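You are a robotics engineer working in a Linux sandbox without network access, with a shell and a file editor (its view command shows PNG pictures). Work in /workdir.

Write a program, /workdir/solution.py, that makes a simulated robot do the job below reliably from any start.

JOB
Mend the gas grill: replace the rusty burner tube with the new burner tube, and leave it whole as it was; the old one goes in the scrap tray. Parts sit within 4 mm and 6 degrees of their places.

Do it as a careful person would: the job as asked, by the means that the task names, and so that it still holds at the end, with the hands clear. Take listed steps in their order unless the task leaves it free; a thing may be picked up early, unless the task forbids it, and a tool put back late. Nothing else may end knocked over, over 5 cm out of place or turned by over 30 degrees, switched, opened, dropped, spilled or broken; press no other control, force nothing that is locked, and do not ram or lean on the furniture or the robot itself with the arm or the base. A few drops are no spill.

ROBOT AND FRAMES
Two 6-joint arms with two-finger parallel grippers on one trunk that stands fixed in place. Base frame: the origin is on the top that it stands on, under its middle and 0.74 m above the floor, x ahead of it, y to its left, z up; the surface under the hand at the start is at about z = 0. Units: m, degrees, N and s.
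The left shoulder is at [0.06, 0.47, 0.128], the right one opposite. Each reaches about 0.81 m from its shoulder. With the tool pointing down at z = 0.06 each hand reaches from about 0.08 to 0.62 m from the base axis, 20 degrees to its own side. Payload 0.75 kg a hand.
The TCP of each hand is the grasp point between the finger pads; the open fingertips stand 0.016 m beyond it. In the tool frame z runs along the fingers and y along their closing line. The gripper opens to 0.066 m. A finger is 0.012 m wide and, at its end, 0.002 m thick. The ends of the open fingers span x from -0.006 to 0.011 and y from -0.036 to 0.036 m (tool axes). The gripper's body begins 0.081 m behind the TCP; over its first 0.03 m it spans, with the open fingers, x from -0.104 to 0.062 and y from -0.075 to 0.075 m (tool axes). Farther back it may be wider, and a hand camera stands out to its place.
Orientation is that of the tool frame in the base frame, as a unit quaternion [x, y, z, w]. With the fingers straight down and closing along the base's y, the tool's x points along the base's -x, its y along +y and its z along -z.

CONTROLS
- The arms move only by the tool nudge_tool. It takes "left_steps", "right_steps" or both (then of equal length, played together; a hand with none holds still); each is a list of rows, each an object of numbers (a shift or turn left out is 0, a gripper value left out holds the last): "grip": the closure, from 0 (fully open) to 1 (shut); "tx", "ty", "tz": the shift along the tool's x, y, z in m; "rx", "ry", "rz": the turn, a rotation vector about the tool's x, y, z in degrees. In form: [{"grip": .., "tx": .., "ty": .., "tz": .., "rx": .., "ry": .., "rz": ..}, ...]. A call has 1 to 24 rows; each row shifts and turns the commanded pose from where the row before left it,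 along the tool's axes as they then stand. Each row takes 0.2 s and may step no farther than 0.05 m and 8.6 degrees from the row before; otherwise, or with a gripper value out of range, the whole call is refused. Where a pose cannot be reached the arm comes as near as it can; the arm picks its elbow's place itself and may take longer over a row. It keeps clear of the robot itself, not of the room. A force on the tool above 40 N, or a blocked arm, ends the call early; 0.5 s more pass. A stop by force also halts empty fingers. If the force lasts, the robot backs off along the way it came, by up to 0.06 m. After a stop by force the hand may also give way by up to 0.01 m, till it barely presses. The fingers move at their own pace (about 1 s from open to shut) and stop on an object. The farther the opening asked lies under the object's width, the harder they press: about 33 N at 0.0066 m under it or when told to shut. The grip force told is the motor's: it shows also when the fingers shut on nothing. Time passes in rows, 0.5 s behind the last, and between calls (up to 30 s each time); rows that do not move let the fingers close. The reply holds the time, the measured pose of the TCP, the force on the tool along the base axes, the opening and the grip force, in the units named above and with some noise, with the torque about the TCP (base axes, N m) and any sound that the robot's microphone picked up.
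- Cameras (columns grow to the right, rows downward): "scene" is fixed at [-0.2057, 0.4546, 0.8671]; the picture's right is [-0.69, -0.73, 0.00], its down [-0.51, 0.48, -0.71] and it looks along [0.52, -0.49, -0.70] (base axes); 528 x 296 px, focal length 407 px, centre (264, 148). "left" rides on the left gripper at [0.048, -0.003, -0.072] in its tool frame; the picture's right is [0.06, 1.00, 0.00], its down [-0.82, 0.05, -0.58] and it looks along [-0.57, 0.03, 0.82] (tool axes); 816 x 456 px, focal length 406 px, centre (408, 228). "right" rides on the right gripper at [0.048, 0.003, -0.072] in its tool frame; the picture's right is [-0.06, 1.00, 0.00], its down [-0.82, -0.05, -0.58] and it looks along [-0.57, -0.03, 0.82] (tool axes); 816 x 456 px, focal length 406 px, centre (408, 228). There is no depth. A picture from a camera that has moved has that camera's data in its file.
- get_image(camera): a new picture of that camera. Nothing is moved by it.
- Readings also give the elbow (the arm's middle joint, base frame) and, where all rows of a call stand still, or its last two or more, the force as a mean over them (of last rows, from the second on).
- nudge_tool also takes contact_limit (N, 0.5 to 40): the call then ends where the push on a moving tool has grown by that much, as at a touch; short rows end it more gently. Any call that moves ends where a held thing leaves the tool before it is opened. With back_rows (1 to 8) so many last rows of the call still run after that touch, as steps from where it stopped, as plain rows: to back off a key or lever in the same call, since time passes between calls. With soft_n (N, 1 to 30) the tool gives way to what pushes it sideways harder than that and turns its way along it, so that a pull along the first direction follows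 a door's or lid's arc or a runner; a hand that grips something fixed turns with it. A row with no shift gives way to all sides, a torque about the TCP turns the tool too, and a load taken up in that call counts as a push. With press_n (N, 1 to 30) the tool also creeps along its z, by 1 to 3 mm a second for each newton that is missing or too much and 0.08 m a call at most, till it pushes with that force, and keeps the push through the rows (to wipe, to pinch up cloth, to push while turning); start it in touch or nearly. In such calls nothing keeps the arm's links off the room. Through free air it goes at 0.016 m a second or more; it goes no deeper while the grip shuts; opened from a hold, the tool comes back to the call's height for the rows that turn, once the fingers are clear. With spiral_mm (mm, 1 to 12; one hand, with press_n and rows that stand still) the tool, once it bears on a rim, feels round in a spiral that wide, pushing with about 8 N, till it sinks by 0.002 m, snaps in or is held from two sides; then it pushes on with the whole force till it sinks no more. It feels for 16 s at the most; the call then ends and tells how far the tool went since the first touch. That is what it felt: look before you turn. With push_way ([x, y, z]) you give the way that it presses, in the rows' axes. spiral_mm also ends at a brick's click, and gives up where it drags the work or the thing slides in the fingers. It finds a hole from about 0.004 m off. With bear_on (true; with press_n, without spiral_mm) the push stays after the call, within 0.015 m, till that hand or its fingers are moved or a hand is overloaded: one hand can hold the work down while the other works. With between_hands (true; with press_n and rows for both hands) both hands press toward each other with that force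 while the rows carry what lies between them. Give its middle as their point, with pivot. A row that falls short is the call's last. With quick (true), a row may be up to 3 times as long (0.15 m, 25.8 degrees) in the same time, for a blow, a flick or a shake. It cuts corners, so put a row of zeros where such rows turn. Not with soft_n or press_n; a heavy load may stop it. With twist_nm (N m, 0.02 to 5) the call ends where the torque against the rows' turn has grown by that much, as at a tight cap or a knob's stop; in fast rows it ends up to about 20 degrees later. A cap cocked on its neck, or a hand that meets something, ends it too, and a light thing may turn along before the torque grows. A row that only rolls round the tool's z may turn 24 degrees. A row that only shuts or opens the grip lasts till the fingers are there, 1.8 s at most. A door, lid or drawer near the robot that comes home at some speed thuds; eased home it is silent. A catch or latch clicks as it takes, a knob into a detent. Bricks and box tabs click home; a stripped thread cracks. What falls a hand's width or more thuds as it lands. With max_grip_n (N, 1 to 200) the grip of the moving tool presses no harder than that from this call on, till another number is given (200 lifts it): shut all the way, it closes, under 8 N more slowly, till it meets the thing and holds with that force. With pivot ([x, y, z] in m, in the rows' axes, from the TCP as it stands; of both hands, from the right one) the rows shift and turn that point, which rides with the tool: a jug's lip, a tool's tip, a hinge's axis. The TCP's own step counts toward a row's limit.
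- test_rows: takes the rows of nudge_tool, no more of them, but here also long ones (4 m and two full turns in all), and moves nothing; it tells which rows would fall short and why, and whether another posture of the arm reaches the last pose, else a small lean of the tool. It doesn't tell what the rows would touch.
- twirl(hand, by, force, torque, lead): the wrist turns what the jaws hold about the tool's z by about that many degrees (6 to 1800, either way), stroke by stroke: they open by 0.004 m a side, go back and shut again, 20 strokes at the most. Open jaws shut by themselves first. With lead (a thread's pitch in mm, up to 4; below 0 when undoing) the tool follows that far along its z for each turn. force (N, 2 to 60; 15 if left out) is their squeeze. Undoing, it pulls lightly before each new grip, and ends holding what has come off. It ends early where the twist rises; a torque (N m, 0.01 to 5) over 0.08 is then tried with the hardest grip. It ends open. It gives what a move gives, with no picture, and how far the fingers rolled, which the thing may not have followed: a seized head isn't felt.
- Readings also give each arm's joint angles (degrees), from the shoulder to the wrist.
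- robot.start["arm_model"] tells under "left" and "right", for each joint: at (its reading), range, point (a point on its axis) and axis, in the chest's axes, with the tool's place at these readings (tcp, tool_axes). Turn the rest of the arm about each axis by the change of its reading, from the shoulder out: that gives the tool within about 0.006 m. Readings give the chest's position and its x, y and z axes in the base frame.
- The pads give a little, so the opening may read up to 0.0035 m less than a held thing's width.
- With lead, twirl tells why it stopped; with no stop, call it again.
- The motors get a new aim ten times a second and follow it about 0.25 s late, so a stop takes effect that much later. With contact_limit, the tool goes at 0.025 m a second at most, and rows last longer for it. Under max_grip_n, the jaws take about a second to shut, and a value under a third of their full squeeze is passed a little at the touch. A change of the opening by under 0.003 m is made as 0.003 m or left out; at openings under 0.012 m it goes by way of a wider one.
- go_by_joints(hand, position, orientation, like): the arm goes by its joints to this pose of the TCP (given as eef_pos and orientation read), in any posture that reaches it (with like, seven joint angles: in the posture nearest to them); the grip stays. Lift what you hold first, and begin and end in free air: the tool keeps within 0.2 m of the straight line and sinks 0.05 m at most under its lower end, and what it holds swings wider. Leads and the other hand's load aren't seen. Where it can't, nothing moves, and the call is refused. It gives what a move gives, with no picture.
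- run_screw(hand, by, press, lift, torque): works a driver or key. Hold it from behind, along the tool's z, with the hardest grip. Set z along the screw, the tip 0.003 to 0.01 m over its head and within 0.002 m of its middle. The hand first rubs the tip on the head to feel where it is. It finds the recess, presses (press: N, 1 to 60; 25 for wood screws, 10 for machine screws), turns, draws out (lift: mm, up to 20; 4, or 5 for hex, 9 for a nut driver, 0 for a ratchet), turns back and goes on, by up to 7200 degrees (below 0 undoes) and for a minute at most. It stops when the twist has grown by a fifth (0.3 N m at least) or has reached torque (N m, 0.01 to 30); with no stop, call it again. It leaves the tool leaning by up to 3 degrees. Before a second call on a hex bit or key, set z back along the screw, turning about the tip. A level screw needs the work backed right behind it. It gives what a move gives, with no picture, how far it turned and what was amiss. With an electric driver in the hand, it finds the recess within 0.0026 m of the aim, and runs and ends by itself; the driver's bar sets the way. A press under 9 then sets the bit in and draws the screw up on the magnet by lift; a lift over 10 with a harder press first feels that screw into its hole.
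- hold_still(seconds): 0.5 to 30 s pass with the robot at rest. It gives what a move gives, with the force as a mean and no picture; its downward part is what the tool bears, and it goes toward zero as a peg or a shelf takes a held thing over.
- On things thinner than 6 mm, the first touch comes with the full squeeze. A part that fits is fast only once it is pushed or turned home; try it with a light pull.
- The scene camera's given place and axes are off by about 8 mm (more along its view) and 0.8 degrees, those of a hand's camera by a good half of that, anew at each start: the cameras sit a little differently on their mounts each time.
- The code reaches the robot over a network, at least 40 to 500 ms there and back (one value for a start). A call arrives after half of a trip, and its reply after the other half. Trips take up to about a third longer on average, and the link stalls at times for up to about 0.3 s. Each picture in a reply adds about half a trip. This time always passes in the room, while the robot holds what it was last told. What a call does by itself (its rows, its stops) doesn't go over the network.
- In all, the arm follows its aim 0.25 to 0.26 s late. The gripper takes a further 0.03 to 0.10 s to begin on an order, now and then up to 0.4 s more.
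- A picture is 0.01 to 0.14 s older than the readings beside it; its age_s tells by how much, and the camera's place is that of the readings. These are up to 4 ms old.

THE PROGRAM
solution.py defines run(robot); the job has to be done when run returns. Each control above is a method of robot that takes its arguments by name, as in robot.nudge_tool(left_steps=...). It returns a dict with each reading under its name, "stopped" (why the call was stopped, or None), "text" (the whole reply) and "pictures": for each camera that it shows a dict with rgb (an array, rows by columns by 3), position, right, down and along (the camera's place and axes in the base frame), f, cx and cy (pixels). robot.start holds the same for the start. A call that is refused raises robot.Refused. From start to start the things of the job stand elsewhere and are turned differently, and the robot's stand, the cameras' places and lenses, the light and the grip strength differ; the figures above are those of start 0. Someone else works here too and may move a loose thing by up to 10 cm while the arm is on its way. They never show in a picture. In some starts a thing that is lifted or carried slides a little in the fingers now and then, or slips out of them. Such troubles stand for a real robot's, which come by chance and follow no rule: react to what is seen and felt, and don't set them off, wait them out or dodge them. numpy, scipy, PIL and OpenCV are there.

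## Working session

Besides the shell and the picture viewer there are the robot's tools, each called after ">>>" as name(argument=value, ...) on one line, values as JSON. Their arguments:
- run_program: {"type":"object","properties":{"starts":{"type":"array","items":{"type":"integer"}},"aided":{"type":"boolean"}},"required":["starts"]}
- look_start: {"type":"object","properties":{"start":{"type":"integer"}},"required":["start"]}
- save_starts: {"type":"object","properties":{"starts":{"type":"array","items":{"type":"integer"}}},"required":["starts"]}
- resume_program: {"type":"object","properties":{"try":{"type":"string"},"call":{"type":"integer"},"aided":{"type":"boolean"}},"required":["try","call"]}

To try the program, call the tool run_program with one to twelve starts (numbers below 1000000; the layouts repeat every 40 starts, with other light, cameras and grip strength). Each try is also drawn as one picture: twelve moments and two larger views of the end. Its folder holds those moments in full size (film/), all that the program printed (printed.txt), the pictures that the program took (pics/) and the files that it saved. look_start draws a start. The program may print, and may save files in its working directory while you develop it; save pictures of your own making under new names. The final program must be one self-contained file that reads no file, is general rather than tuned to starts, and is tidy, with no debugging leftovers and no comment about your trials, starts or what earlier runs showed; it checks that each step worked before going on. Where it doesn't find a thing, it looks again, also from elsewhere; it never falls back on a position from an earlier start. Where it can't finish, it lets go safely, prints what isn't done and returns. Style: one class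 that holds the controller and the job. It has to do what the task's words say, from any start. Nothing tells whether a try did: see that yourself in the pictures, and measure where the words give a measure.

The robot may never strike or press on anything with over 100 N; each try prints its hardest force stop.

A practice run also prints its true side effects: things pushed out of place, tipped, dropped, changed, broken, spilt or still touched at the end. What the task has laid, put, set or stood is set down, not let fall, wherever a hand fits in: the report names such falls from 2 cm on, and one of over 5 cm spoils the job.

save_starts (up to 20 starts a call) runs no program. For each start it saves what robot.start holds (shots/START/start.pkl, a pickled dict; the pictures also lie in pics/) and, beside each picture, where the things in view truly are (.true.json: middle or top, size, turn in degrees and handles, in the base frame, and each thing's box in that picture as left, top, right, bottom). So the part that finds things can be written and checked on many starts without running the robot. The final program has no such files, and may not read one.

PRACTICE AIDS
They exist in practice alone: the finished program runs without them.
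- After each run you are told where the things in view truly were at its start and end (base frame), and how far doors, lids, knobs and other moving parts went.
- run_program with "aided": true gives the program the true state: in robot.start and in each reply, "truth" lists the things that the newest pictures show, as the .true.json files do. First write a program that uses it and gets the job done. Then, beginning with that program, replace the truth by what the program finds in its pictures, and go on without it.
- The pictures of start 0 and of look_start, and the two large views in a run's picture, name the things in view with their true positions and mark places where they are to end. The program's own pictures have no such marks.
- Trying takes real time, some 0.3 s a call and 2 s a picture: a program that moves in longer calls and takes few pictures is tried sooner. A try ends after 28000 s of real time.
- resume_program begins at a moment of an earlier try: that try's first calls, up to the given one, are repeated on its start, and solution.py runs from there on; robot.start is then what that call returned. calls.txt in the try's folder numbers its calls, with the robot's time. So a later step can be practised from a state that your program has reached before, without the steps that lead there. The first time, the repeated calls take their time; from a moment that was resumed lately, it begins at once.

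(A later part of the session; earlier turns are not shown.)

```bash
cd /workdir; cat src/0*.py src/1*.py 2>/dev/null | head -700
```

```text
"""Replace the rusty burner tube of a gas grill with two arms and their hand cameras.

Poses are 4 x 4 matrices in the base frame, lengths are metres, angles are degrees.
"""
from contextlib import suppress
from itertools import product
from types import SimpleNamespace

import cv2
import numpy as np
from numpy.linalg import inv, norm
from scipy.optimize import least_squares
from scipy.spatial.transform import Rotation


# ---------------------------------------------------------------- geometry

def shift(x=0.0, y=0.0, z=0.0):
    """A translation; the arguments may be arrays."""
    x, y, z = np.broadcast_arrays(x, y, z)
    pose = np.tile(np.eye(4), x.shape + (1, 1))
    pose[..., :3, 3] = np.stack([x, y, z], -1)
    return pose


def turn(axis, angle):
    """A rotation about "x", "y" or "z"; the angle may be an array."""
    angle = np.radians(angle)
    i, j = {"x": (1, 2), "y": (2, 0), "z": (0, 1)}[axis]
    pose = np.tile(np.eye(4), np.shape(angle) + (1, 1))
    pose[..., i, i] = pose[..., j, j] = np.cos(angle)
    pose[..., j, i] = np.sin(angle)
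    pose[..., i, j] = -np.sin(angle)
    return pose


def from_vector(v):
    """The pose with translation v[:3] and rotation vector v[3:] in radians."""
    pose = shift(*v[:3])
    pose[:3, :3] = cv2.Rodrigues(np.array(v[3:], float))[0]
    return pose


def to_vector(pose):
    return np.r_[pose[:3, 3], Rotation.from_matrix(pose[:3, :3]).as_rotvec()]


def apply(pose, points):
    return points @ np.swapaxes(pose[..., :3, :3], -1, -2) + pose[..., None, :3, 3]


def gap(a, b):
    """Distance and angle between two poses."""
    v = to_vector(inv(a) @ b)
    return norm(v[:3]), np.degrees(norm(v[3:]))


def yaw_of(pose):
    return np.degrees(np.arctan2(pose[1, 0], pose[0, 0]))


def flat(x, y, yaw, z=0.0):
    return shift(x, y, z) @ turn("z", yaw)


def flattened(pose):
    """The pose laid flat on the table."""
    return flat(*pose[:2, 3], yaw_of(pose))


def raised(pose, dz):
    return shift(z=dz) @ pose


def pointing_down(yaw, pitch=0.0, roll=0.0):
    """Tool axes that face the direction yaw; pitch swings the fingertips forward."""
    return turn("z", yaw) @ turn("x", roll) @ turn("y", 180 - pitch)


# ---------------------------------------------------------------- the arms

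SIDES = {"left": 1, "right": -1}
SHOULDER = np.array([0.06, 0.47, 0.128])
UPPER_ARM = (0.05955, 0.3)
FOREARM = 0.3
WRIST_TO_TCP = 0.2
JOINT_LOW = np.array([-170, -100, 24.5, -120, 12, -170])
JOINT_HIGH = np.array([170, 67, 165, 120, 123, 170])
USUAL_PLAY = np.array([0.18, 0.8, 0.38, 0.13, 0.14, 0.12])
FULL_OPENING = 0.066


def make_arm(name):
    """An arm: offset is how far its joints truly stand from their readings, eye its camera's mount."""
    return SimpleNamespace(
        name=name, side=SIDES[name], shoulder=SHOULDER * (1, SIDES[name], 1), offset=np.zeros(6),
        stated_eye=None, eye=None, lead=np.zeros(6), play=USUAL_PLAY.copy(),
        doubt=np.array([np.diag([play, 0.3 * play]) ** 2 for play in USUAL_PLAY]))


def forward(arm, q):
    """Pose of the TCP for joint angles q[..., 6]."""
    q = np.moveaxis(np.asarray(q, float), -1, 0)
    return (shift(*arm.shoulder) @ turn("z", -q[0]) @ turn("y", q[1])
            @ shift(UPPER_ARM[0], 0, UPPER_ARM[1]) @ turn("y", q[2]) @ shift(z=FOREARM)
            @ turn("z", -q[3]) @ turn("y", q[4]) @ turn("z", -q[5]) @ shift(z=WRIST_TO_TCP))


def inverse(arm, pose):
    """Elbow-up joint angles for TCP poses; out of reach, the elbow comes out straight."""
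    wrist = pose[..., :3, 3] - WRIST_TO_TCP * pose[..., :3, 2] - arm.shoulder
    waist = -np.arctan2(wrist[..., 1], wrist[..., 0])
    upper, crank = np.hypot(*UPPER_ARM), np.arctan2(*UPPER_ARM)
    bend = np.arccos(np.clip(((wrist ** 2).sum(-1) - upper ** 2 - FOREARM ** 2)
                             / (2 * upper * FOREARM), -1, 1))
    lean = (np.arctan2(np.hypot(wrist[..., 0], wrist[..., 1]), wrist[..., 2])
            - np.arctan2(FOREARM * np.sin(bend), upper + FOREARM * np.cos(bend)))
    m = turn("y", -np.degrees(lean + bend)) @ turn("z", np.degrees(waist)) @ pose
    return np.degrees(np.stack([
        waist, lean - crank, bend + crank, -np.arctan2(m[..., 1, 2], m[..., 0, 2]),
        np.arccos(np.clip(m[..., 2, 2], -1, 1)), -np.arctan2(m[..., 2, 1], -m[..., 2, 0])], -1))


def read_pose(reply, arm):
    pose = shift(*reply[arm.name + "_eef_pos"])
    pose[:3, :3] = Rotation.from_quat(reply[arm.name + "_orientation"]).as_matrix()
    return pose


# ---------------------------------------------------------------- seeing edges

GREY, RED, YELLOW, EITHER, STEEL, RUST = range(6)
POINT, TANGENT, BRIGHT, FACING = (slice(i, i + 3) for i in (0, 3, 6, 9))
RADIUS, CHANNEL = 12, 13


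def edge(a, b, bright, count, channel=GREY, radius=0.0, facing=(0, 0, 0)):
    """Samples of a straight edge; bright points to the side with more of the channel.

    With a radius it is one flank of a bright round bar whose axis runs from a to b.
    With facing, it shows only to a camera on that side.
    """
    a, b = np.array(a, float), np.array(b, float)
    points = a + np.outer((np.arange(count) + 0.5) / count, b - a)
    rest = np.r_[(b - a) / norm(b - a), bright, facing, radius, channel]
    return np.c_[points, np.tile(rest, (count, 1))]


def bar(a, b, radius, count, channel=GREY, facing=(0, 0, 0)):
    return np.vstack([edge(a, b, (0, 0, 0), count, channel, s * radius, facing) for s in (-1, 1)])


def spot(centre, u, v, count, channel=GREY):
    """Samples round a dark ellipse with the half axes u and v."""
    angles = np.arange(count) * 2 * np.pi / count
    rays = np.outer(np.cos(angles), u) + np.outer(np.sin(angles), v)
    sides = np.outer(-np.sin(angles), u) + np.outer(np.cos(angles), v)
    normal = np.cross(u, v)
    return np.vstack([edge(centre + ray - side, centre + ray + side, ray, 1, channel,
                           facing=normal / norm(normal)) for ray, side in zip(rays, sides)])


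def moved(model, pose):
    """The model at a pose, or at each of many poses in a row."""
    model = np.tile(model, pose.shape[:-2] + (1, 1))
    model[..., POINT] = apply(pose, model[..., POINT])
    for column in (TANGENT, BRIGHT, FACING):
        model[..., column] = model[..., column] @ np.swapaxes(pose[..., :3, :3], -1, -2)
    return model.reshape(-1, model.shape[-1])


def gradients(rgb, blur):
    """For grey, red and yellow, the gradient of a measure that hardly depends on the light."""
    r, g, b = np.moveaxis(cv2.GaussianBlur(rgb.astype(np.float32), (0, 0), blur), -1, 0)
    grey = (r + g + b) / 3
    channels = (60 * np.log(grey + 25), 120 * (r - (g + b) / 2) / (grey + 60),
                100 * ((r + g) / 2 - b) / (grey + 60))
    return [np.dstack([cv2.Sobel(c, cv2.CV_32F, 1, 0), cv2.Sobel(c, cv2.CV_32F, 0, 1)]) / 8
            for c in channels]


def make_view(picture):
    axes = Rotation.from_matrix(np.c_[picture["right"], picture["down"], picture["along"]])
    pose = shift(*picture["position"])
    pose[:3, :3] = axes.as_matrix()
    rgb = np.ascontiguousarray(picture["rgb"])
    return SimpleNamespace(rgb=rgb, pose=pose, f=picture["f"], slopes=gradients(rgb, 0.6),
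                           centre=np.array([picture["cx"], picture["cy"]]) - 0.5,
                           hidden=np.zeros(rgb.shape[:2], np.uint8), tint=np.ones(3))


def pixels(view, points):
    """Where points in the camera's frame show in its picture."""
    depth = points[..., 2:]
    return np.where(depth > 0.015, view.f * points[..., :2] / np.maximum(depth, 0.015)
                    + view.centre, -1000.0)


def sample(image, uv, outside=0, mode=cv2.INTER_LINEAR):
    return cv2.remap(image, uv.astype(np.float32), None, mode, borderValue=outside)


def hide(view, points, margin=4):
    """Mark the convex outline of points in the base frame as hidden from the view."""
    points = apply(inv(view.pose), points)
    points[:, 2] = np.maximum(points[:, 2], 0.016)
    outline = cv2.convexHull(pixels(view, points).astype(np.int32))
    cv2.fillConvexPoly(view.hidden, outline, 1)
    cv2.polylines(view.hidden, [outline], True, 1, 2 * margin)


def outline_in(view, model, pose):
    """Points in the camera's frame, their normals in the picture and whether they face it."""
    model = moved(model, inv(view.pose) @ pose)
    points, radius = model[:, POINT], model[:, RADIUS]
    across = np.cross(model[:, TANGENT], points)
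    across /= norm(across, axis=1, keepdims=True) + 1e-12
    side = np.where(radius != 0, -np.sign(radius), np.sign((across * model[:, BRIGHT]).sum(1)))
    normals = across[:, :2] / (norm(across[:, :2], axis=1, keepdims=True) + 1e-12)
    facing = -(model[:, FACING] * points).sum(1) / norm(points, axis=1)
    shows = (facing > 0.3) | ~model[:, FACING].any(1)
    return points + across * radius[:, None], normals * side[:, None], shows


def match_edges(view, model, pose, reach):
    """Look along each sample's normal, reach pixels either way, for the edge it stands for."""
    points, normals, shows = outline_in(view, model, pose)
    uv = pixels(view, points)
    steps = np.arange(-reach - 0.5, reach + 0.6, 0.5)
    rays = uv[:, None] + normals[:, None] * steps[:, None]
    strength = np.zeros(rays.shape[:2])
    for channel in np.unique(model[:, CHANNEL]).astype(int):
        rows = model[:, CHANNEL] == channel
        nx, ny = normals[rows].T[:, :, None]
        for source in ((GREY, RED) if channel == EITHER else (channel,)):
            gx, gy = np.moveaxis(sample(view.slopes[source], rays[rows], 0, cv2.INTER_CUBIC), -1, 0)
            along = np.abs(gx * nx + gy * ny) if channel == EITHER else gx * nx + gy * ny
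            strength[rows] += np.maximum(along - np.abs(gx * ny - gy * nx), 0)
    hidden = sample(view.hidden, rays, 1, cv2.INTER_NEAREST) > 0
    strength[hidden] = 0
    before, here, after = strength[:, :-2], strength[:, 1:-1], strength[:, 2:]
    peaks = (here >= before) & (here > after) & (here > 1.5)
    merit = peaks * np.sqrt(here) * np.exp(-0.85 * (steps[1:-1] / reach) ** 2)
    best = np.arange(len(uv)), merit.argmax(1)
    curve = np.minimum(before[best] - 2 * here[best] + after[best], -1e-6)
    offset = steps[1:-1][best[1]] + 0.25 * (before[best] - after[best]) / curve
    shows &= ~hidden[:, len(steps) // 2]
    return uv + normals * offset[:, None], normals, shows & (merit[best] > 0), shows


def fit(view, model, pose, frame, sigma, reaches, start=np.zeros(6)):
    """Move the model onto the picture's edges.

    The pose may change by about sigma (metres, degrees) along and round the axes of frame.
    """
    sigma = np.r_[sigma[:3], np.radians(sigma[3:])]
    v, local = start * sigma, inv(frame) @ pose
    hits, shows = np.zeros(0), np.zeros(1)
    for reach in reaches:
        found, normals, good, shows = match_edges(view, model, frame @ from_vector(v) @ local, reach)
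        if good.sum() < 6:
            hits = np.zeros(0)
            break
        found, normals, used = found[good], normals[good], model[good]
        scale = max(0.8, reach / 4)
        axes = inv(view.pose) @ frame
        for _ in range(3):
            points = outline_in(view, used, frame @ from_vector(v) @ local)[0]
            miss = ((pixels(view, points) - found) * normals).sum(1)
            pull = np.c_[normals, -(normals * points[:, :2]).sum(1) / points[:, 2]]
            pull = (pull * view.f / points[:, 2:]) @ axes[:3, :3]
            slope = np.c_[pull, np.cross(apply(inv(axes), points) - v[:3], pull)]
            weight = 1 / (1 + (miss / scale) ** 2) / (2 * scale) ** 2
            normal = (slope.T * weight) @ slope + np.diag(sigma ** -2)
            v = v - np.linalg.solve(normal, (slope.T * weight) @ miss + v / sigma ** 2)
        hits = np.exp(-0.5 * (miss / 1.2) ** 2)
    return SimpleNamespace(pose=frame @ from_vector(v) @ local, hits=hits.sum(),
                           share=hits.sum() / max(shows.sum(), 20),
                           merit=hits.sum() - 0.3 * shows.sum() - 0.5 * norm(v / sigma) ** 2)


def best_fit(view, model, pose, frame, sigma, reaches, tries):
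    """The best of several fits, begun from scattered poses."""
    starts = np.random.default_rng(0).normal(size=(tries, 6)) * (np.arange(tries) > 0)[:, None]
    return max((fit(view, model, pose, frame, sigma, reaches, s) for s in starts),
               key=lambda result: result.merit)


def top_view(view, centre, half, z, cell):
    """The picture drawn onto the level z round centre, and which cells it really shows."""
    ticks = np.arange(-round(half / cell), round(half / cell) + 1) * cell
    x, y = np.meshgrid(centre[0] + ticks, centre[1] + ticks)
    uv = pixels(view, apply(inv(view.pose), np.dstack([x, y, np.full_like(x, z)])))
    distance = norm(view.pose[:3, 3] - (centre[0], centre[1], z))
    smooth = cv2.GaussianBlur(view.rgb, (0, 0), max(0.3, 0.35 * cell * view.f / distance))
    return sample(smooth, uv), sample(view.hidden, uv, 1, cv2.INTER_NEAREST) == 0


def is_rust(view, rgb):
    r, g, b = np.moveaxis((rgb + 8.0) / view.tint, -1, 0)
    return (r > 1.3 * g) & (r < 2.4 * g) & (g > 1.1 * b) & (g < 1.8 * b) & (rgb.min(-1) < 180)


def is_yellow(view, rgb):
    r, g, b = np.moveaxis((rgb + 8.0) / view.tint, -1, 0)
    return (g > 1.5 * b) & (r < 1.6 * g)


def steel_tone(view, rgb):
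    """A measure that is high for what is bright and without colour."""
    levels = np.log((rgb + 8.0) / view.tint)
    return 2 * levels.min(-1) - levels.max(-1)


def stripes(view, rgb, channel, normal, cell):
    """How much each cell of a top view lies on a stripe of steel or rust as wide as a tube."""
    tone = is_rust(view, rgb) if channel == RUST else steel_tone(view, rgb)
    tone = cv2.GaussianBlur(tone.astype(np.float32), (0, 0), 0.004 / cell)
    step = np.round(normal * 0.024 / cell).astype(int)
    rise = np.maximum(tone - np.maximum(np.roll(tone, step, (1, 0)), np.roll(tone, -step, (1, 0))), 0)
    return rise / (rise + 0.15) - 0.2


def borders(slopes, channel, normal, slack):
    """How much each cell of a top view lies within slack cells of an edge with that normal."""
    (nx, ny), total = normal, 0
    for source in ((GREY, RED) if channel == EITHER else (channel,)):
        gx, gy = np.moveaxis(slopes[source], -1, 0)
        along = np.abs(gx * nx + gy * ny) if channel == EITHER else gx * nx + gy * ny
        total = total + np.maximum(along - 1.5 * np.abs(gx * ny - gy * nx), 0)
    total = cv2.dilate((total / (total + 3)).astype(np.float32), np.ones((2 * slack + 1,) * 2))
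    return total - cv2.blur(total, (15, 15)) / 2 - 0.1


def responses(view, rgb, shown, model, cell, slack):
    """For each channel of the model and 16 directions of a normal, how well each cell suits them."""
    shown = cv2.erode(shown.astype(np.uint8), np.ones((2 * slack + 3,) * 2)).astype(np.float32)
    slopes, maps = gradients(rgb, 0.5), np.zeros((RUST + 1, 16) + shown.shape, np.float32)
    for channel, k in product(np.unique(model[:, CHANNEL]).astype(int), range(16)):
        normal = np.array([np.cos(k * np.pi / 8), np.sin(k * np.pi / 8)])
        maps[channel, k] = shown * (stripes(view, rgb, channel, normal, cell) if channel in (STEEL, RUST)
                                    else borders(slopes, channel, normal, slack))
    return maps


def direction(x, y):
    return np.round(np.arctan2(y, x) * 8 / np.pi).astype(int) % 16


def scan(view, model, z, centre, half, yaws, count, cell=0.002, slack=1):
    """Slide and turn a model that rests at height z over a square; return its best poses."""
    model = moved(model, shift(z=z))
    level = np.median(model[:, 2])
    size = round(half / cell)
    side, pad = 2 * size + 1, round((norm(model[:, :2], axis=1).max() + 0.06) / cell)
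    maps = responses(view, *top_view(view, centre, (size + pad) * cell, level, cell), model, cell, slack)
    eye = view.pose[:3, 3]
    scores = np.zeros((len(yaws), side, side), np.float32)
    for score, yaw in zip(scores, yaws):
        points, normals, shows = outline_in(view, model, flat(*centre[:2], yaw))
        marks = []
        for ray in (points, points + 1e-4 * np.c_[-normals[:, 1], normals[:, 0], 0 * shows]):
            ray = ray @ view.pose[:3, :3].T
            marks.append(eye[:2] + ray[:, :2] * (level - eye[2]) / ray[:, 2:])
        run = marks[1] - marks[0]
        ways = direction(-run[:, 1], run[:, 0])
        cells = np.clip(np.round((marks[0] - centre[:2]) / cell).astype(int), -pad, pad) + pad
        for (i, j), way, channel in zip(cells[shows], ways[shows], model[shows, CHANNEL]):
            score += maps[int(channel), way, j:j + side, i:i + side]
    poses = []
    for _ in range(count):
        k, j, i = np.unravel_index(scores.argmax(), scores.shape)
        poses.append(flat(centre[0] + (i - size) * cell, centre[1] + (j - size) * cell, yaws[k], z))
        near = np.abs((np.asarray(yaws) - yaws[k] + 90) % 180 - 90) < 10
        scores[near, max(j - 5, 0):j + 6, max(i - 5, 0):i + 6] = -np.inf
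    return poses


def resemblance(views, model, centre, cell):
    """A function that tells for many poses near centre how well the model suits the views."""
    tables = []
    for view in views:
        zoom = norm(view.pose[:3, 3] - centre) / (cell * view.f)
        rgb, hidden = (cv2.resize(image, None, fx=zoom, fy=zoom, interpolation=cv2.INTER_AREA)
                       for image in (view.rgb, 255 * view.hidden))
        tables.append((view, zoom, responses(view, rgb, np.pad(hidden[1:-1, 1:-1] == 0, 1), model, cell, 1)))

    def score(poses):
        total, channels = 0, np.tile(model[:, CHANNEL].astype(int), len(poses))
        for view, zoom, maps in tables:
            points, normals, shows = outline_in(view, model, poses)
            u, v = np.clip((pixels(view, points) + 0.5) * zoom, 0, np.subtract(maps.shape[:1:-1], 1)).T
            total = total + shows * maps[channels, direction(*normals.T), v.astype(int), u.astype(int)]
        return total.reshape(len(poses), -1).sum(1)

    return lambda poses: np.hstack([score(some) for some in np.array_split(poses, 1 + len(poses) // 500)])


def scattered(poses, sigma, rng):
    """The poses, each shifted and turned at random by about sigma along and round its own axes."""
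    x, y, z, pitch, roll, yaw = np.moveaxis(rng.normal(size=poses.shape[:-2] + (6,)) * sigma, -1, 0)
    return poses @ shift(x, y, z) @ turn("z", yaw) @ turn("x", pitch) @ turn("y", roll)


def climb(views, model, poses, allowed, rng):
    """Let the best of many poses climb, by allowed steps, toward a match; return the winners."""
    centre, stride = poses[:, :3, 3].mean(0), np.array([0.006, 0.012, 0.006, 3, 8, 3])
    poses = poses[allowed(poses)]
    for count, step in ((1000, 1), (500, 0.8), (250, 0.6), (125, 0.4), (60, 0.3), (20, 0.2)):
        score = resemblance(views, model, centre, 0.001 + 0.003 * step)
        poses = poses[np.argsort(-score(poses))[:count]]
        for _ in range(3):
            trials = scattered(poses[:, None].repeat(10, 1), step * stride, rng)
            trials[:, 0] = poses
            scores = score(trials.reshape(-1, 4, 4)).reshape(-1, 10) - 1000 * ~allowed(trials)
            poses = trials[np.arange(len(poses)), scores.argmax(1)]
    return poses


def reaches_for(view, pose, distance):
    """How many pixels to search, round by round, for something up to that far from pose."""
    first = np.clip(distance * view.f / norm(view.pose[:3, 3] - pose[:3, 3]), 5, 30)
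    return [round(first), round(0.6 * first), max(round(0.3 * first), 3), 3, 2]


def colours_at(view, points):
    """The colours at those of the points, in the base frame, that the view shows."""
    uv = pixels(view, apply(inv(view.pose), points))[None]
    return sample(view.rgb, uv)[sample(view.hidden, uv, 1, cv2.INTER_NEAREST) == 0]


def hide_fingers(view, opening):
    """Mark the fingers as hidden; they are grey, so their colour is the camera's tint."""
    for side in (-1, 1):
        hide(view, apply(view.tool, finger_hull(opening, side)))
    grey = view.rgb[cv2.erode(view.hidden, np.ones((25, 25))) > 0] + 8.0
    view.tint = np.median(grey / grey[:, 1:2], axis=0)
```

```bash
cd /workdir; cat src/20_models.py
```

```text
# ---------------------------------------------------------------- the things

RIM = (0.166, 0.116, 0.128)
HALF_PITCH = 0.084
PADS = shift(z=0.008)
TUBE_ENDS = np.array([(0, -0.094, 0.026), (0, 0.098, 0.003)])


def rim_edges():
    a, b, z = RIM
    return np.vstack([edge((s * a, -b, z), (s * a, b, z), (s, 0, 0), 30, RED) for s in (-1, 1)]
                     + [edge((-a, s * b, z), (a, s * b, z), (0, s, 0), 40, RED) for s in (-1, 1)])


def grate_edges(fine=False):
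    rows = [bar((-0.07, y, 0.0155), (0.07, y, 0.0155), 0.0024, 16 if fine else 8)
            for y in np.arange(-5, 6) * 0.022]
    for s in (-1, 1):
        rows.append(edge((s * 0.08, -0.112, 0.018), (s * 0.08, 0.112, 0.018), (-s, 0, 0), 40))
        for y in np.arange(-4.5, 5) * 0.022:
            rows.append(edge((s * 0.074, y - 0.006, 0.018), (s * 0.074, y + 0.006, 0.018), (s, 0, 0), 2))
            if fine:
                rows.append(edge((s * 0.074, y - 0.006, 0.012), (s * 0.074, y + 0.006, 0.012), (0, 0, 1), 3,
                                 EITHER, facing=(-0.7 * s, 0, 0)))
        rows += [edge((s * 0.074, e * 0.114, 0.018), (s * 0.08, e * 0.114, 0.018), (0, -e, 0), 3)
                 for e in (-1, 1)]
    return np.vstack(rows)


def shield_edges():
    rows = []
    for s in (-1, 1):
        for y in np.arange(-2, 3) * 0.0492:
            rows += [edge((s * 0.026, y + e * 0.0146, 0.0129), (s * 0.002, y + e * 0.0146, 0.025),
                          (0, -e, 0), 5) for e in (-1, 1)]
            rows.append(edge((s * 0.0281, y - 0.014, 0.0119), (s * 0.0281, y + 0.014, 0.0119),
                             (-s, 0, 0), 6, EITHER))
        for y in np.arange(-1.5, 2) * 0.0492:
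            rows += [edge((s * x, y - 0.008, 0.0118), (s * x, y + 0.008, 0.0118), (s * e, 0, 0), 3)
                     for x, e in ((0.0281, -1), (0.0259, 1))]
        rows += [edge((s * x, -0.112, 0), (s * x, 0.112, 0), (s * e, 0, 0), 24, facing=(0, 0, -1))
                 for x, e in ((0.0281, -1), (0.0259, 1))]
    return np.vstack(rows)


def rolled(angle):
    """A turn of a tube or the shield round its own length."""
    return shift(z=0.013) @ turn("y", angle) @ shift(z=-0.013)


def tube_edges():
    """The collar with its window lies toward -y, the wedge and the tab with its hole toward +y."""
    top, under = (0, 0, 5), (0, 0, -3)
    rows = [bar((0, -0.076, 0.013), (0, 0.06, 0.013), 0.01106, 24, EITHER),
            bar((0, -0.07, 0.013), (0, 0.064, 0.013), 0.01106, 14, EITHER, under),
            bar((0, -0.106, 0.013), (0, -0.082, 0.013), 0.013, 5, EITHER),
            edge((-0.011, 0.0693, 0.0238), (0.011, 0.0693, 0.0238), (0, 1, 0), 20, EITHER, facing=top),
            edge((-0.011, 0.07, 0.002), (0.011, 0.07, 0.002), (0, 1, 0), 8, EITHER, facing=under),
            edge((-0.014, 0.1095, 0.0025), (0.014, 0.1095, 0.0025), (0, 1, 0), 8, EITHER,
                 facing=(0, 0.21, 0.98)),
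            edge((-0.014, 0.1095, 0), (0.014, 0.1095, 0), (0, 1, 0), 12, EITHER, facing=under),
            spot(np.array([0, 0.0983, 0]), (0, 0.0035, 0), (0.0035, 0, 0), 10, EITHER),
            spot(np.array([0, 0.0983, 0.0025]), (0.0035, 0, 0), (0, 0.0035, 0), 10)]
    rows[-1][:, FACING] = 0, 0.37, 0.93
    ports = np.vstack([spot(np.array([0, k * 0.008, 0.0241]), (0.00104, 0, 0), (0, 0.00104, 0),
                            8 if abs(k) == 8 else 4) for k in range(-8, 9)])
    ports[:, FACING] *= 1.6
    for y, angle in product((-0.1085, -0.0785), range(75, 286, 15)):
        rows.append(moved(edge((-0.001, y, 0.026), (0.001, y, 0.026), (0, 1, 0), 1, EITHER,
                               facing=(0, 0, 1.2)), rolled(angle)))
    for s in (-1, 1):
        inward, side = (-s, 0, 0), (0.6 * s, 0, 0)
        rows += [moved(ports, rolled(s * 38)),
                 edge((s * 0.0038, -0.1017, 0.0258), (s * 0.0038, -0.0863, 0.0258), (s, 0, 0), 6, facing=top),
                 edge((-0.0038, s * 0.0077 - 0.094, 0.0258), (0.0038, s * 0.0077 - 0.094, 0.0258),
                      (0, s, 0), 6, facing=top),
                 edge((s * 0.0141, 0.088, 0.0025), (s * 0.0141, 0.1095, 0.0025), inward, 6, EITHER),
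                 edge((s * 0.0141, 0.085, 0), (s * 0.0141, 0.1095, 0), inward, 8, EITHER, facing=under),
                 edge((s * 0.011, 0.07, 0.002), (s * 0.011, 0.085, 0), inward, 4, EITHER, facing=under),
                 edge((s * 0.011, 0.07, 0.002), (s * 0.011, 0.07, 0.0238), (0, 1, 0), 8, EITHER, facing=side),
                 edge((s * 0.011, 0.07, 0.0238), (s * 0.011, 0.088, 0.0025), (0, 1, 0), 10, EITHER,
                      facing=side)]
    return np.vstack(rows)


def tube_flanks(channel):
    return bar((0, -0.1, 0.013), (0, 0.075, 0.013), 0.0113, 24, channel)


def finger_edges(opening):
    rows = []
    for s in (-1, 1):
        y = s * opening / 2
        rows += [edge((-0.0022, y, 0.016), (-0.019, y + s * 0.0047, -0.03), (0, -s, 0), 20),
                 edge((0.0077, y, 0.016), (-0.0022, y, 0.016), (0, -s, 0), 8),
                 edge((0.0077, y + s * 0.0017, 0.016), (0.0139, y + s * 0.0153, -0.015),
                      (1, 0, 0.3), 20)]
    return np.vstack(rows)


def finger_hull(opening, side):
    """Corners, in the tool's frame, of what a finger hides from its camera."""
    corners = np.array([(-0.0022, 0, 0.016), (0.0077, 0, 0.016), (0.0077, 0.0017, 0.016),
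                        (-0.026, 0.0068, -0.05), (0.0185, 0.0255, -0.038), (0.012, 0.06, -0.05),
                        (-0.026, 0.09, -0.05)])
    return (corners + (0, opening / 2, 0)) * (1, side, 1)


def tray_edges():
    a, b, z = 0.06, 0.14, 0.028
    return np.vstack([edge((s * a, 0.01 - b, z), (s * a, b - 0.01, z), (-s, 0, 0), 30, YELLOW)
                      for s in (-1, 1)]
                     + [edge((0.01 - a, s * b, z), (a - 0.01, s * b, z), (0, -s, 0), 15, YELLOW)
                        for s in (-1, 1)])


def box_corners(size):
    """Corners of a box of half width, half length and height that stands on its origin."""
    return np.array(list(product((-size[0], size[0]), (-size[1], size[1]), (0, size[2]))))


def make_grip(spread, width, grasps, seats=True):
    """A manner of holding a part: the fingers come opened to spread and close on width.

    Each grasp is a pose of the TCP in the part's frame and its cost; seats tells whether the
    grip is exact enough to put the part into the grill.
    """
    grasps, awkward = (np.array(column) for column in zip(*grasps))
    return dict(spread=spread, width=width, grasps=grasps, awkward=awkward, seats=seats)


def bar_grip(depth):
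    """Round three bars of the grate, with the fingertips that far past them."""
    return make_grip(0.058, 0.048, [
        (shift(0, y, 0.0155) @ pointing_down(facing, pitch, roll) @ shift(z=depth - 0.016 - abs(roll) / 2500),
         (pitch / 30) ** 2 + (roll / 8) ** 2 + 70 * abs(y))
        for facing, pitch, roll, y in product((0, 180), (0, 8, 16, 24), (-5, 0, 5), (-0.022, 0, 0.022))])


def rail_grip():
    """Across the shield, on both of its rails."""
    return make_grip(FULL_OPENING, 0.0556, [
        (shift(0, y, 0.008) @ pointing_down(facing, pitch) @ shift(z=-0.012), (pitch / 35) ** 2 + 25 * abs(y))
        for facing, pitch, y in product((90, -90), (0, 7, 14, 21), (-0.012, 0, 0.012))])


def plate_grip():
    """Through two windows of the shield, on the plate between them; this needs no room at its sides."""
    return make_grip(0.04, 0.028, [
        (shift(z=0.024) @ pointing_down(facing, pitch, roll) @ shift(-0.003, 0, -0.009),
         5 + (pitch / 45) ** 2 + (roll / 8) ** 2)
        for facing, pitch, roll in product((0, 180), range(-50, 51, 10), (-8, 0, 8))], seats=False)


def eave_grip(roll):
    """Round the upper rail and the slope beside it, of a shield that has rolled over."""
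    side = -np.sign(np.sin(np.radians(roll)))
    eave = rolled(roll) @ shift(0.0281 * side, 0, 0.012) @ turn("y", 116.6 * side) @ shift(0.0058 * side)
    return make_grip(0.022, 0.0105, [
        (eave @ shift(z=-0.009) @ pointing_down(facing, pitch) @ inv(PADS), (pitch / 35) ** 2)
        for facing, pitch in product((90, -90), (-12, 0, 12, 24))], seats=False)


def tube_grip():
    leans = [(0, 0), (0, 4), (0, 8), (0, 16), (0, 24), (0, 32), (0, 38), (7, 0), (7, 5), (7, 11), (7, 16),
             (7, 24), (14, 0), (14, 3), (15, 8), (15, 16), (15, 32), (18, 0), (28, 0), (28, 7), (28, 16)]
    return make_grip(0.03, 0.0205, [
        (shift(0, y, 0.013) @ pointing_down(facing, pitch, signed) @ shift(z=-(roll / 480) ** 2) @ inv(PADS),
         (pitch / 35) ** 2 + (roll / 12) ** 2 + 60 * abs(y))
        for (pitch, roll), facing, y in product(leans, (90, -90), (-0.008, 0, 0.008))
        for signed in sorted({-roll, roll})])


def make_tray():
    return SimpleNamespace(name="scrap tray", edges=tray_edges(), rough=tray_edges(), period=0, tips=180,
                           size=(0.06, 0.14, 0.028), turns=(0, 180), rests=(0,), pose=None, roll=0,
                           seen=False)


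def make_part(grip, **facts):
    """A part of the grill.

    seat is its pose in the grill, and up to entry above that it can touch what guides it there.
    Where something could catch it on the way up, it halts at the heights of stages.
    Its pattern repeats along y with period. rough is the model that is scanned for, solids are
    boxes that hide what lies behind the part. Between two looks it may move in the fingers by
    about creep; the hand makes up for a turn of up to leeway round each of its axes. To drag the
    part, a grasp may be shifted by one of its handles. A part that has rolled by more than tips
    keeps a level pose, and roll is how far it is turned from that; rests are the rolls at which
    it lies still.
    """
    part = SimpleNamespace(**grip, **facts, pose=None, roll=0, seen=False, held=None, untouched=True,
                           failures=[])
    part.corners = box_corners(part.size)
    part.rough = facts.get("rough", part.edges[::2])
    part.solids = facts.get("solids", [part.corners])
    part.outline = np.array(list(product((-1, 0, 1), np.linspace(-1, 1, 9), [0]))) * part.size
    return part


def make_grate():
    solids = ([box_corners((0.08, 0.0025, 0.005)) + (0, k * 0.022, 0.013) for k in range(-5, 6)]
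              + [box_corners((0.003, 0.114, 0.006)) + (s * 0.077, 0, 0.012) for s in (-1, 1)])
    return make_part(bar_grip(0.012), name="grate", edges=grate_edges(fine=True), rough=grate_edges()[::2],
                     size=(0.08, 0.114, 0.018), solids=solids, tips=180, rests=(0,),
                     seat=shift(HALF_PITCH, 0, 0.107), entry=0.021, offcentre=0, stages=(),
                     period=0.022, turns=(0, 180), rolls=(-5, 0, 5),
                     creep=(0.0002, 0.001, 0.0015, 1.5, 1.5, 1), leeway=(6, 4, 10),
                     handles=list(product((-0.045, 0, 0.045), (-0.066, 0, 0.066))))


def make_shield():
    return make_part(rail_grip(), name="heat shield", edges=shield_edges(), size=(0.028, 0.113, 0.026),
                     tips=65, rests=(0, 153, -153),
                     seat=shift(HALF_PITCH, 0, 0.075), entry=0.016, offcentre=0, stages=(),
                     period=0.0492, turns=(0, 180), rolls=(-6, 0, 6),
                     creep=(0.001, 0.0015, 0.0015, 1.5, 2, 1), leeway=(6, 3, 10),
                     handles=list(product([0], 0.0492 * np.arange(-2, 3))))


def make_tube(name, colour):
    rough = np.vstack([edge((0, -0.107, 0.015), (0, 0.107, 0.015), (1, 0, 0), 40, colour),
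                       tube_flanks(GREY if colour == STEEL else EITHER)])
    return make_part(tube_grip(), name=name, edges=tube_edges(), rough=rough, size=(0.014, 0.11, 0.026),
                     tips=45, rests=(0, 98, -98, 180),
                     seat=shift(HALF_PITCH, 0.004, 0.046), entry=0.024, offcentre=0.004, stages=(0.01, 0.03),
                     period=0.008, turns=(0,), rolls=range(-45, 46, 15),
                     creep=(0.001, 0.0015, 0.0015, 1.5, 2, 1), leeway=(6, 1.5, 10),
                     handles=list(product([0], (-0.06, -0.03, 0, 0.03, 0.055))))


def rustiness(view, tube):
    """For points on the back of a tube at that pose, whether they show the colour of rust."""
    back = np.array(list(product(np.linspace(-0.008, 0.008, 9), np.linspace(-0.1, 0.07, 170), [0.02])))
    return is_rust(view, colours_at(view, apply(tube, back)))


def gleam(view, tube):
    """For points along a tube at that level pose, whether it outshines what lies on either side."""
    points = np.array(list(product((-0.017, 0, 0.017), np.linspace(-0.1, 0.07, 35), [0.013])))
    uv = pixels(view, apply(inv(view.pose) @ tube, points)).reshape(3, -1, 2)
    left, back, right = steel_tone(view, sample(view.rgb, uv))
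    return (back > np.maximum(left, right) + 0.1)[~sample(view.hidden, uv, 1, cv2.INTER_NEAREST).any(0)]


def yellowness(view, tray):
    floor = np.array(list(product(np.linspace(-0.04, 0.04, 9), np.linspace(-0.12, 0.12, 25), [0.004])))
    return is_yellow(view, colours_at(view, apply(tray, floor)))


def share_of(flags):
    return flags.sum() / max(len(flags), 1)


def guess_poses(view, thing, z, centre, half, rolls):
    """Poses up to half from centre at which a thing that rests at about height z may show.

    A tube is found as a line first, which off the table may slope. It is then tried along that
    line, either way round and with each of the rolls.
    """
    poses = scan(view, thing.rough, z, centre, half, np.arange(0, 180, 2.5), 12)
    if len(thing.turns) > 1:
        return poses[:4]
    sigma = (0.003, 0.001, 0.006, 3.5, 0.3, 3) if z else (0.003, 0.001, 0.0005, 0.3, 0.3, 3)
    fits = [best_fit(view, tube_flanks(EITHER), pose, pose, sigma, reaches_for(view, pose, 0.005), 3)
            for pose in poses]
    lines = []
    for result in sorted(fits, key=lambda r: -r.merit):
        if all((np.abs(inv(line) @ result.pose)[(0, 1, 0), (3, 3, 1)] > (0.004, 0.03, 0.05)).any()
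               for line in lines):
            lines.append(result.pose)
    slides = (shift(y=np.arange(-5, 6) * thing.period)[:, None] @ turn("z", (0, 180))).reshape(-1, 4, 4)
    return [max((fit(view, thing.edges, pose, pose, (0.002, 0.003, 0.002, 1, 2, 1),
                     reaches_for(view, pose, 0.003)[::2]) for pose in line @ slides @ rolled(roll)),
                key=lambda r: r.merit).pose for line, roll in product(lines[:4], rolls)]


def possible(grill, part, poses):
    """Whether the part could lie at poses: not in the table, the grill's base or its closed half."""
    x, y, z = np.moveaxis(apply(inv(grill) @ poses, part.outline + (0, 0, part.size[2] / 2)), -1, 0)
    within = (np.abs(x) < RIM[0] - 0.005) & (np.abs(y) < RIM[1] - 0.005)
    return (z < np.where(within, np.where(x < -0.04, 0.12, 0.034), -0.004)).mean(-1) < 0.2


def guess_tumbled(views, grill, part, near):
    """Poses, at any height and slope, at which a part that fell from near may show in all the views."""
    rng, middle = np.random.default_rng(0), shift(z=part.size[2] / 2)
    poses = scattered(shift(z=rng.uniform(0.01, 0.135, 80000)) @ flattened(near),
                      (0.045, 0.045, 0, 15, 24, 22), rng) @ turn("y", rng.choice(part.rests, 80000))
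    model = part.rough
    if len(part.turns) == 1:
        model = np.vstack([model[::3], part.edges[38:][part.edges[38:, CHANNEL] == EITHER][::8]])
    model = moved(model[np.linspace(0, len(model) - 1, 48).astype(int)], inv(middle))
    poses = climb(views, model, poses, lambda p: possible(grill, part, p @ inv(middle)), rng) @ inv(middle)
    return [*poses, *(poses @ rolled(180) if len(part.rests) > 1 else ())]


def roll_of(pose):
    return np.degrees(np.arctan2(-pose[..., 2, 0], pose[..., 2, 2]))


def levelled(thing, pose):
    """For the true pose of a thing, the pose to handle it by and its roll."""
    roll = (roll_of(pose) + 135) % 360 - 135
    return (pose, 0) if abs(roll_of(pose)) <= thing.tips else (pose @ rolled(-roll), roll)


def note_pose(thing, pose):
    """Keep the true pose at which a thing has been seen."""
    if thing.pose is not None:
        pose = alike(thing, pose, thing.pose @ rolled(thing.roll))
    thing.pose, thing.roll = levelled(thing, pose)


def resting(thing):
    """The roll to which a thing tips when it is let go on a level top."""
    return min(thing.rests, key=lambda rest: abs((rest - thing.roll + 180) % 360 - 180))


def sag(part, turned):
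    """How far the part reaches below its level pose when it is turned from that."""
    return max(-apply(turned, part.corners)[:, 2].min(), 0)


def track(view, thing, pose, frame, sigma, trusted=False):
    """Fit a thing near pose, also one step of its pattern to either side.

    A trusted pose is not given up for such a step as long as it suits the picture.
    """
    if trusted:
        first = best_fit(view, thing.edges, pose, frame, sigma, reaches_for(view, pose, 0.002), 4)
        if first.share > 0.6 and abs((inv(pose) @ first.pose)[1, 3]) < 0.0025:
            return first
    first = best_fit(view, thing.edges, pose, frame, sigma, reaches_for(view, pose, 2.5 * max(sigma[:3])), 6)
    if not thing.period or first.share < 0.3:
        return first
    results = [fit(view, thing.edges, first.pose @ shift(y=k * thing.period), frame, sigma, (3, 2))
               for k in (-1, 0, 1)]
    return max(results, key=lambda r: r.merit - 3 * norm(r.pose[:3, 3] - pose[:3, 3]) / thing.period)


def track_in_hand(view, part):
    """The pose of a held part, or None; it may have slid, swung or rolled between the pads."""
    pose, pads = view.tool @ part.held, view.tool @ PADS
    edges = moved(part.edges, rolled(part.roll))
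    edges[~edges[:, FACING].any(1), CHANNEL] = EITHER
    part = SimpleNamespace(**{**vars(part), "edges": edges})
    frame = pose.copy()
    frame[:3, 3] = pads[:3, 3]
    result = track(view, part, pose, frame, part.creep, trusted=True)
    if result.share < 0.7 or result.hits < 45:
        along = "x" if abs(part.held[0, 0]) > 0.5 else "y"
        starts = [raised(pads, -slide) @ turn("y", swing) @ inv(pads) @ frame @ turn(along, roll)
                  @ inv(frame) @ pose for slide, swing, roll in product(
                      (-0.003, 0, 0.004, 0.009), (-30, -20, -12, -6, 0, 6, 12, 20, 30), part.rolls)]
        wide = np.multiply(part.creep, (1, 1, 1.3, 2, 2, 1))
        results = [fit(view, edges[::2], start, start @ inv(pose) @ frame, wide, (16, 9, 5, 3))
                   for start in starts]
        results = [track(view, part, r.pose, r.pose @ inv(pose) @ frame, wide)
                   for r in sorted(results, key=lambda r: -r.merit)[:4]]
        result = max([result] + results, key=lambda r: r.merit)
    return result.pose if result.share > 0.52 and result.hits > 45 else None


def hold(part, held):
    """Note how a part lies in the fingers, and work out the grasp to place it by.

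    That is the true grasp, but turned no farther from the planned one than the part's leeway;
    skew is the angle that is left over. The grasp aloft is higher by as much as the part droops.
    """
    turned = np.degrees(to_vector(inv(part.way.grasp @ held))[3:])
    excess = turned - np.clip(turned, np.negative(part.leeway), part.leeway)
    pads = shift(*(inv(held) @ PADS)[:3, 3])
    rest = pads @ from_vector(np.r_[0, 0, 0, -np.radians(excess)]) @ inv(pads)
    part.held, part.grasp, part.skew = held, rest @ inv(held), norm(excess)
    part.aloft = raised(part.grasp, sag(part, rest @ rolled(part.roll)))


def alike(thing, pose, other):
    """Of the poses that look the same for a thing, the one that is turned most like other."""
    return min((pose @ turn("z", yaw) for yaw in thing.turns), key=lambda p: gap(p, other)[1])


def expected(thing, pose, within=(0.006, 4)):
    """Whether pose is about where the thing was last known to be."""
    last = None if thing.pose is None else thing.pose @ rolled(thing.roll)
    return last is not None and np.less(gap(alike(thing, pose, last), last), within).all()


def sits(part, goal, height, level=0.009):
    """Whether every corner of the part is that near to where it is at goal."""
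    miss = apply(alike(part, part.pose, goal), part.corners) - apply(goal, part.corners)
    return np.abs(miss[:, 2]).max() < height and norm(miss[:, :2], axis=1).max() < level


OTHER_HALF = np.vstack([rim_edges(), moved(grate_edges(), shift(-HALF_PITCH, 0, 0.107))])
WHOLE_GRILL = np.vstack([OTHER_HALF, moved(grate_edges(), shift(HALF_PITCH, 0, 0.107))])
GRILL_BOXES = ((0.173, 0.123, 0.128), (0.206, 0.055, 0.11), (0.16, 0.136, 0.1), (0.1, 0.156, 0.09))
ROBOT_BOXES = [(shift(x=-0.1), (0.115, 0.025, 1)), (shift(), (0.045, 0.045, 0.09))] + [
    (flat(SHOULDER[0], side * SHOULDER[1], yaw), (0.11, 0.05, 1))
    for side, yaw in product((1, -1), (0, 45, 90, 135))]


def sight_grill(view, model, near):
    """The pose of the grill in a hand's picture, or None; the camera's pose may be degrees off."""
    poses = scan(view, model[::3], 0, near[:2, 3], 0.2, yaw_of(near) + np.arange(-90, 90, 3), 3, 0.004)
    results = []
    for pose in [near] + poses:
        rough = best_fit(view, rim_edges(), pose, raised(pose, RIM[2]),
                         (0.015, 0.015, 0.015, 4, 4, 3), (40, 25, 15, 8), 3)
        results.append(best_fit(view, model, rough.pose, rough.pose @ shift(z=RIM[2]),
                                (0.003, 0.003, 0.003, 1, 1, 0.7), (8, 5, 3, 3), 4))
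    result = max(results, key=lambda r: r.merit)
    return result.pose if result.share > 0.6 and result.hits > len(model) / 4 else None
```

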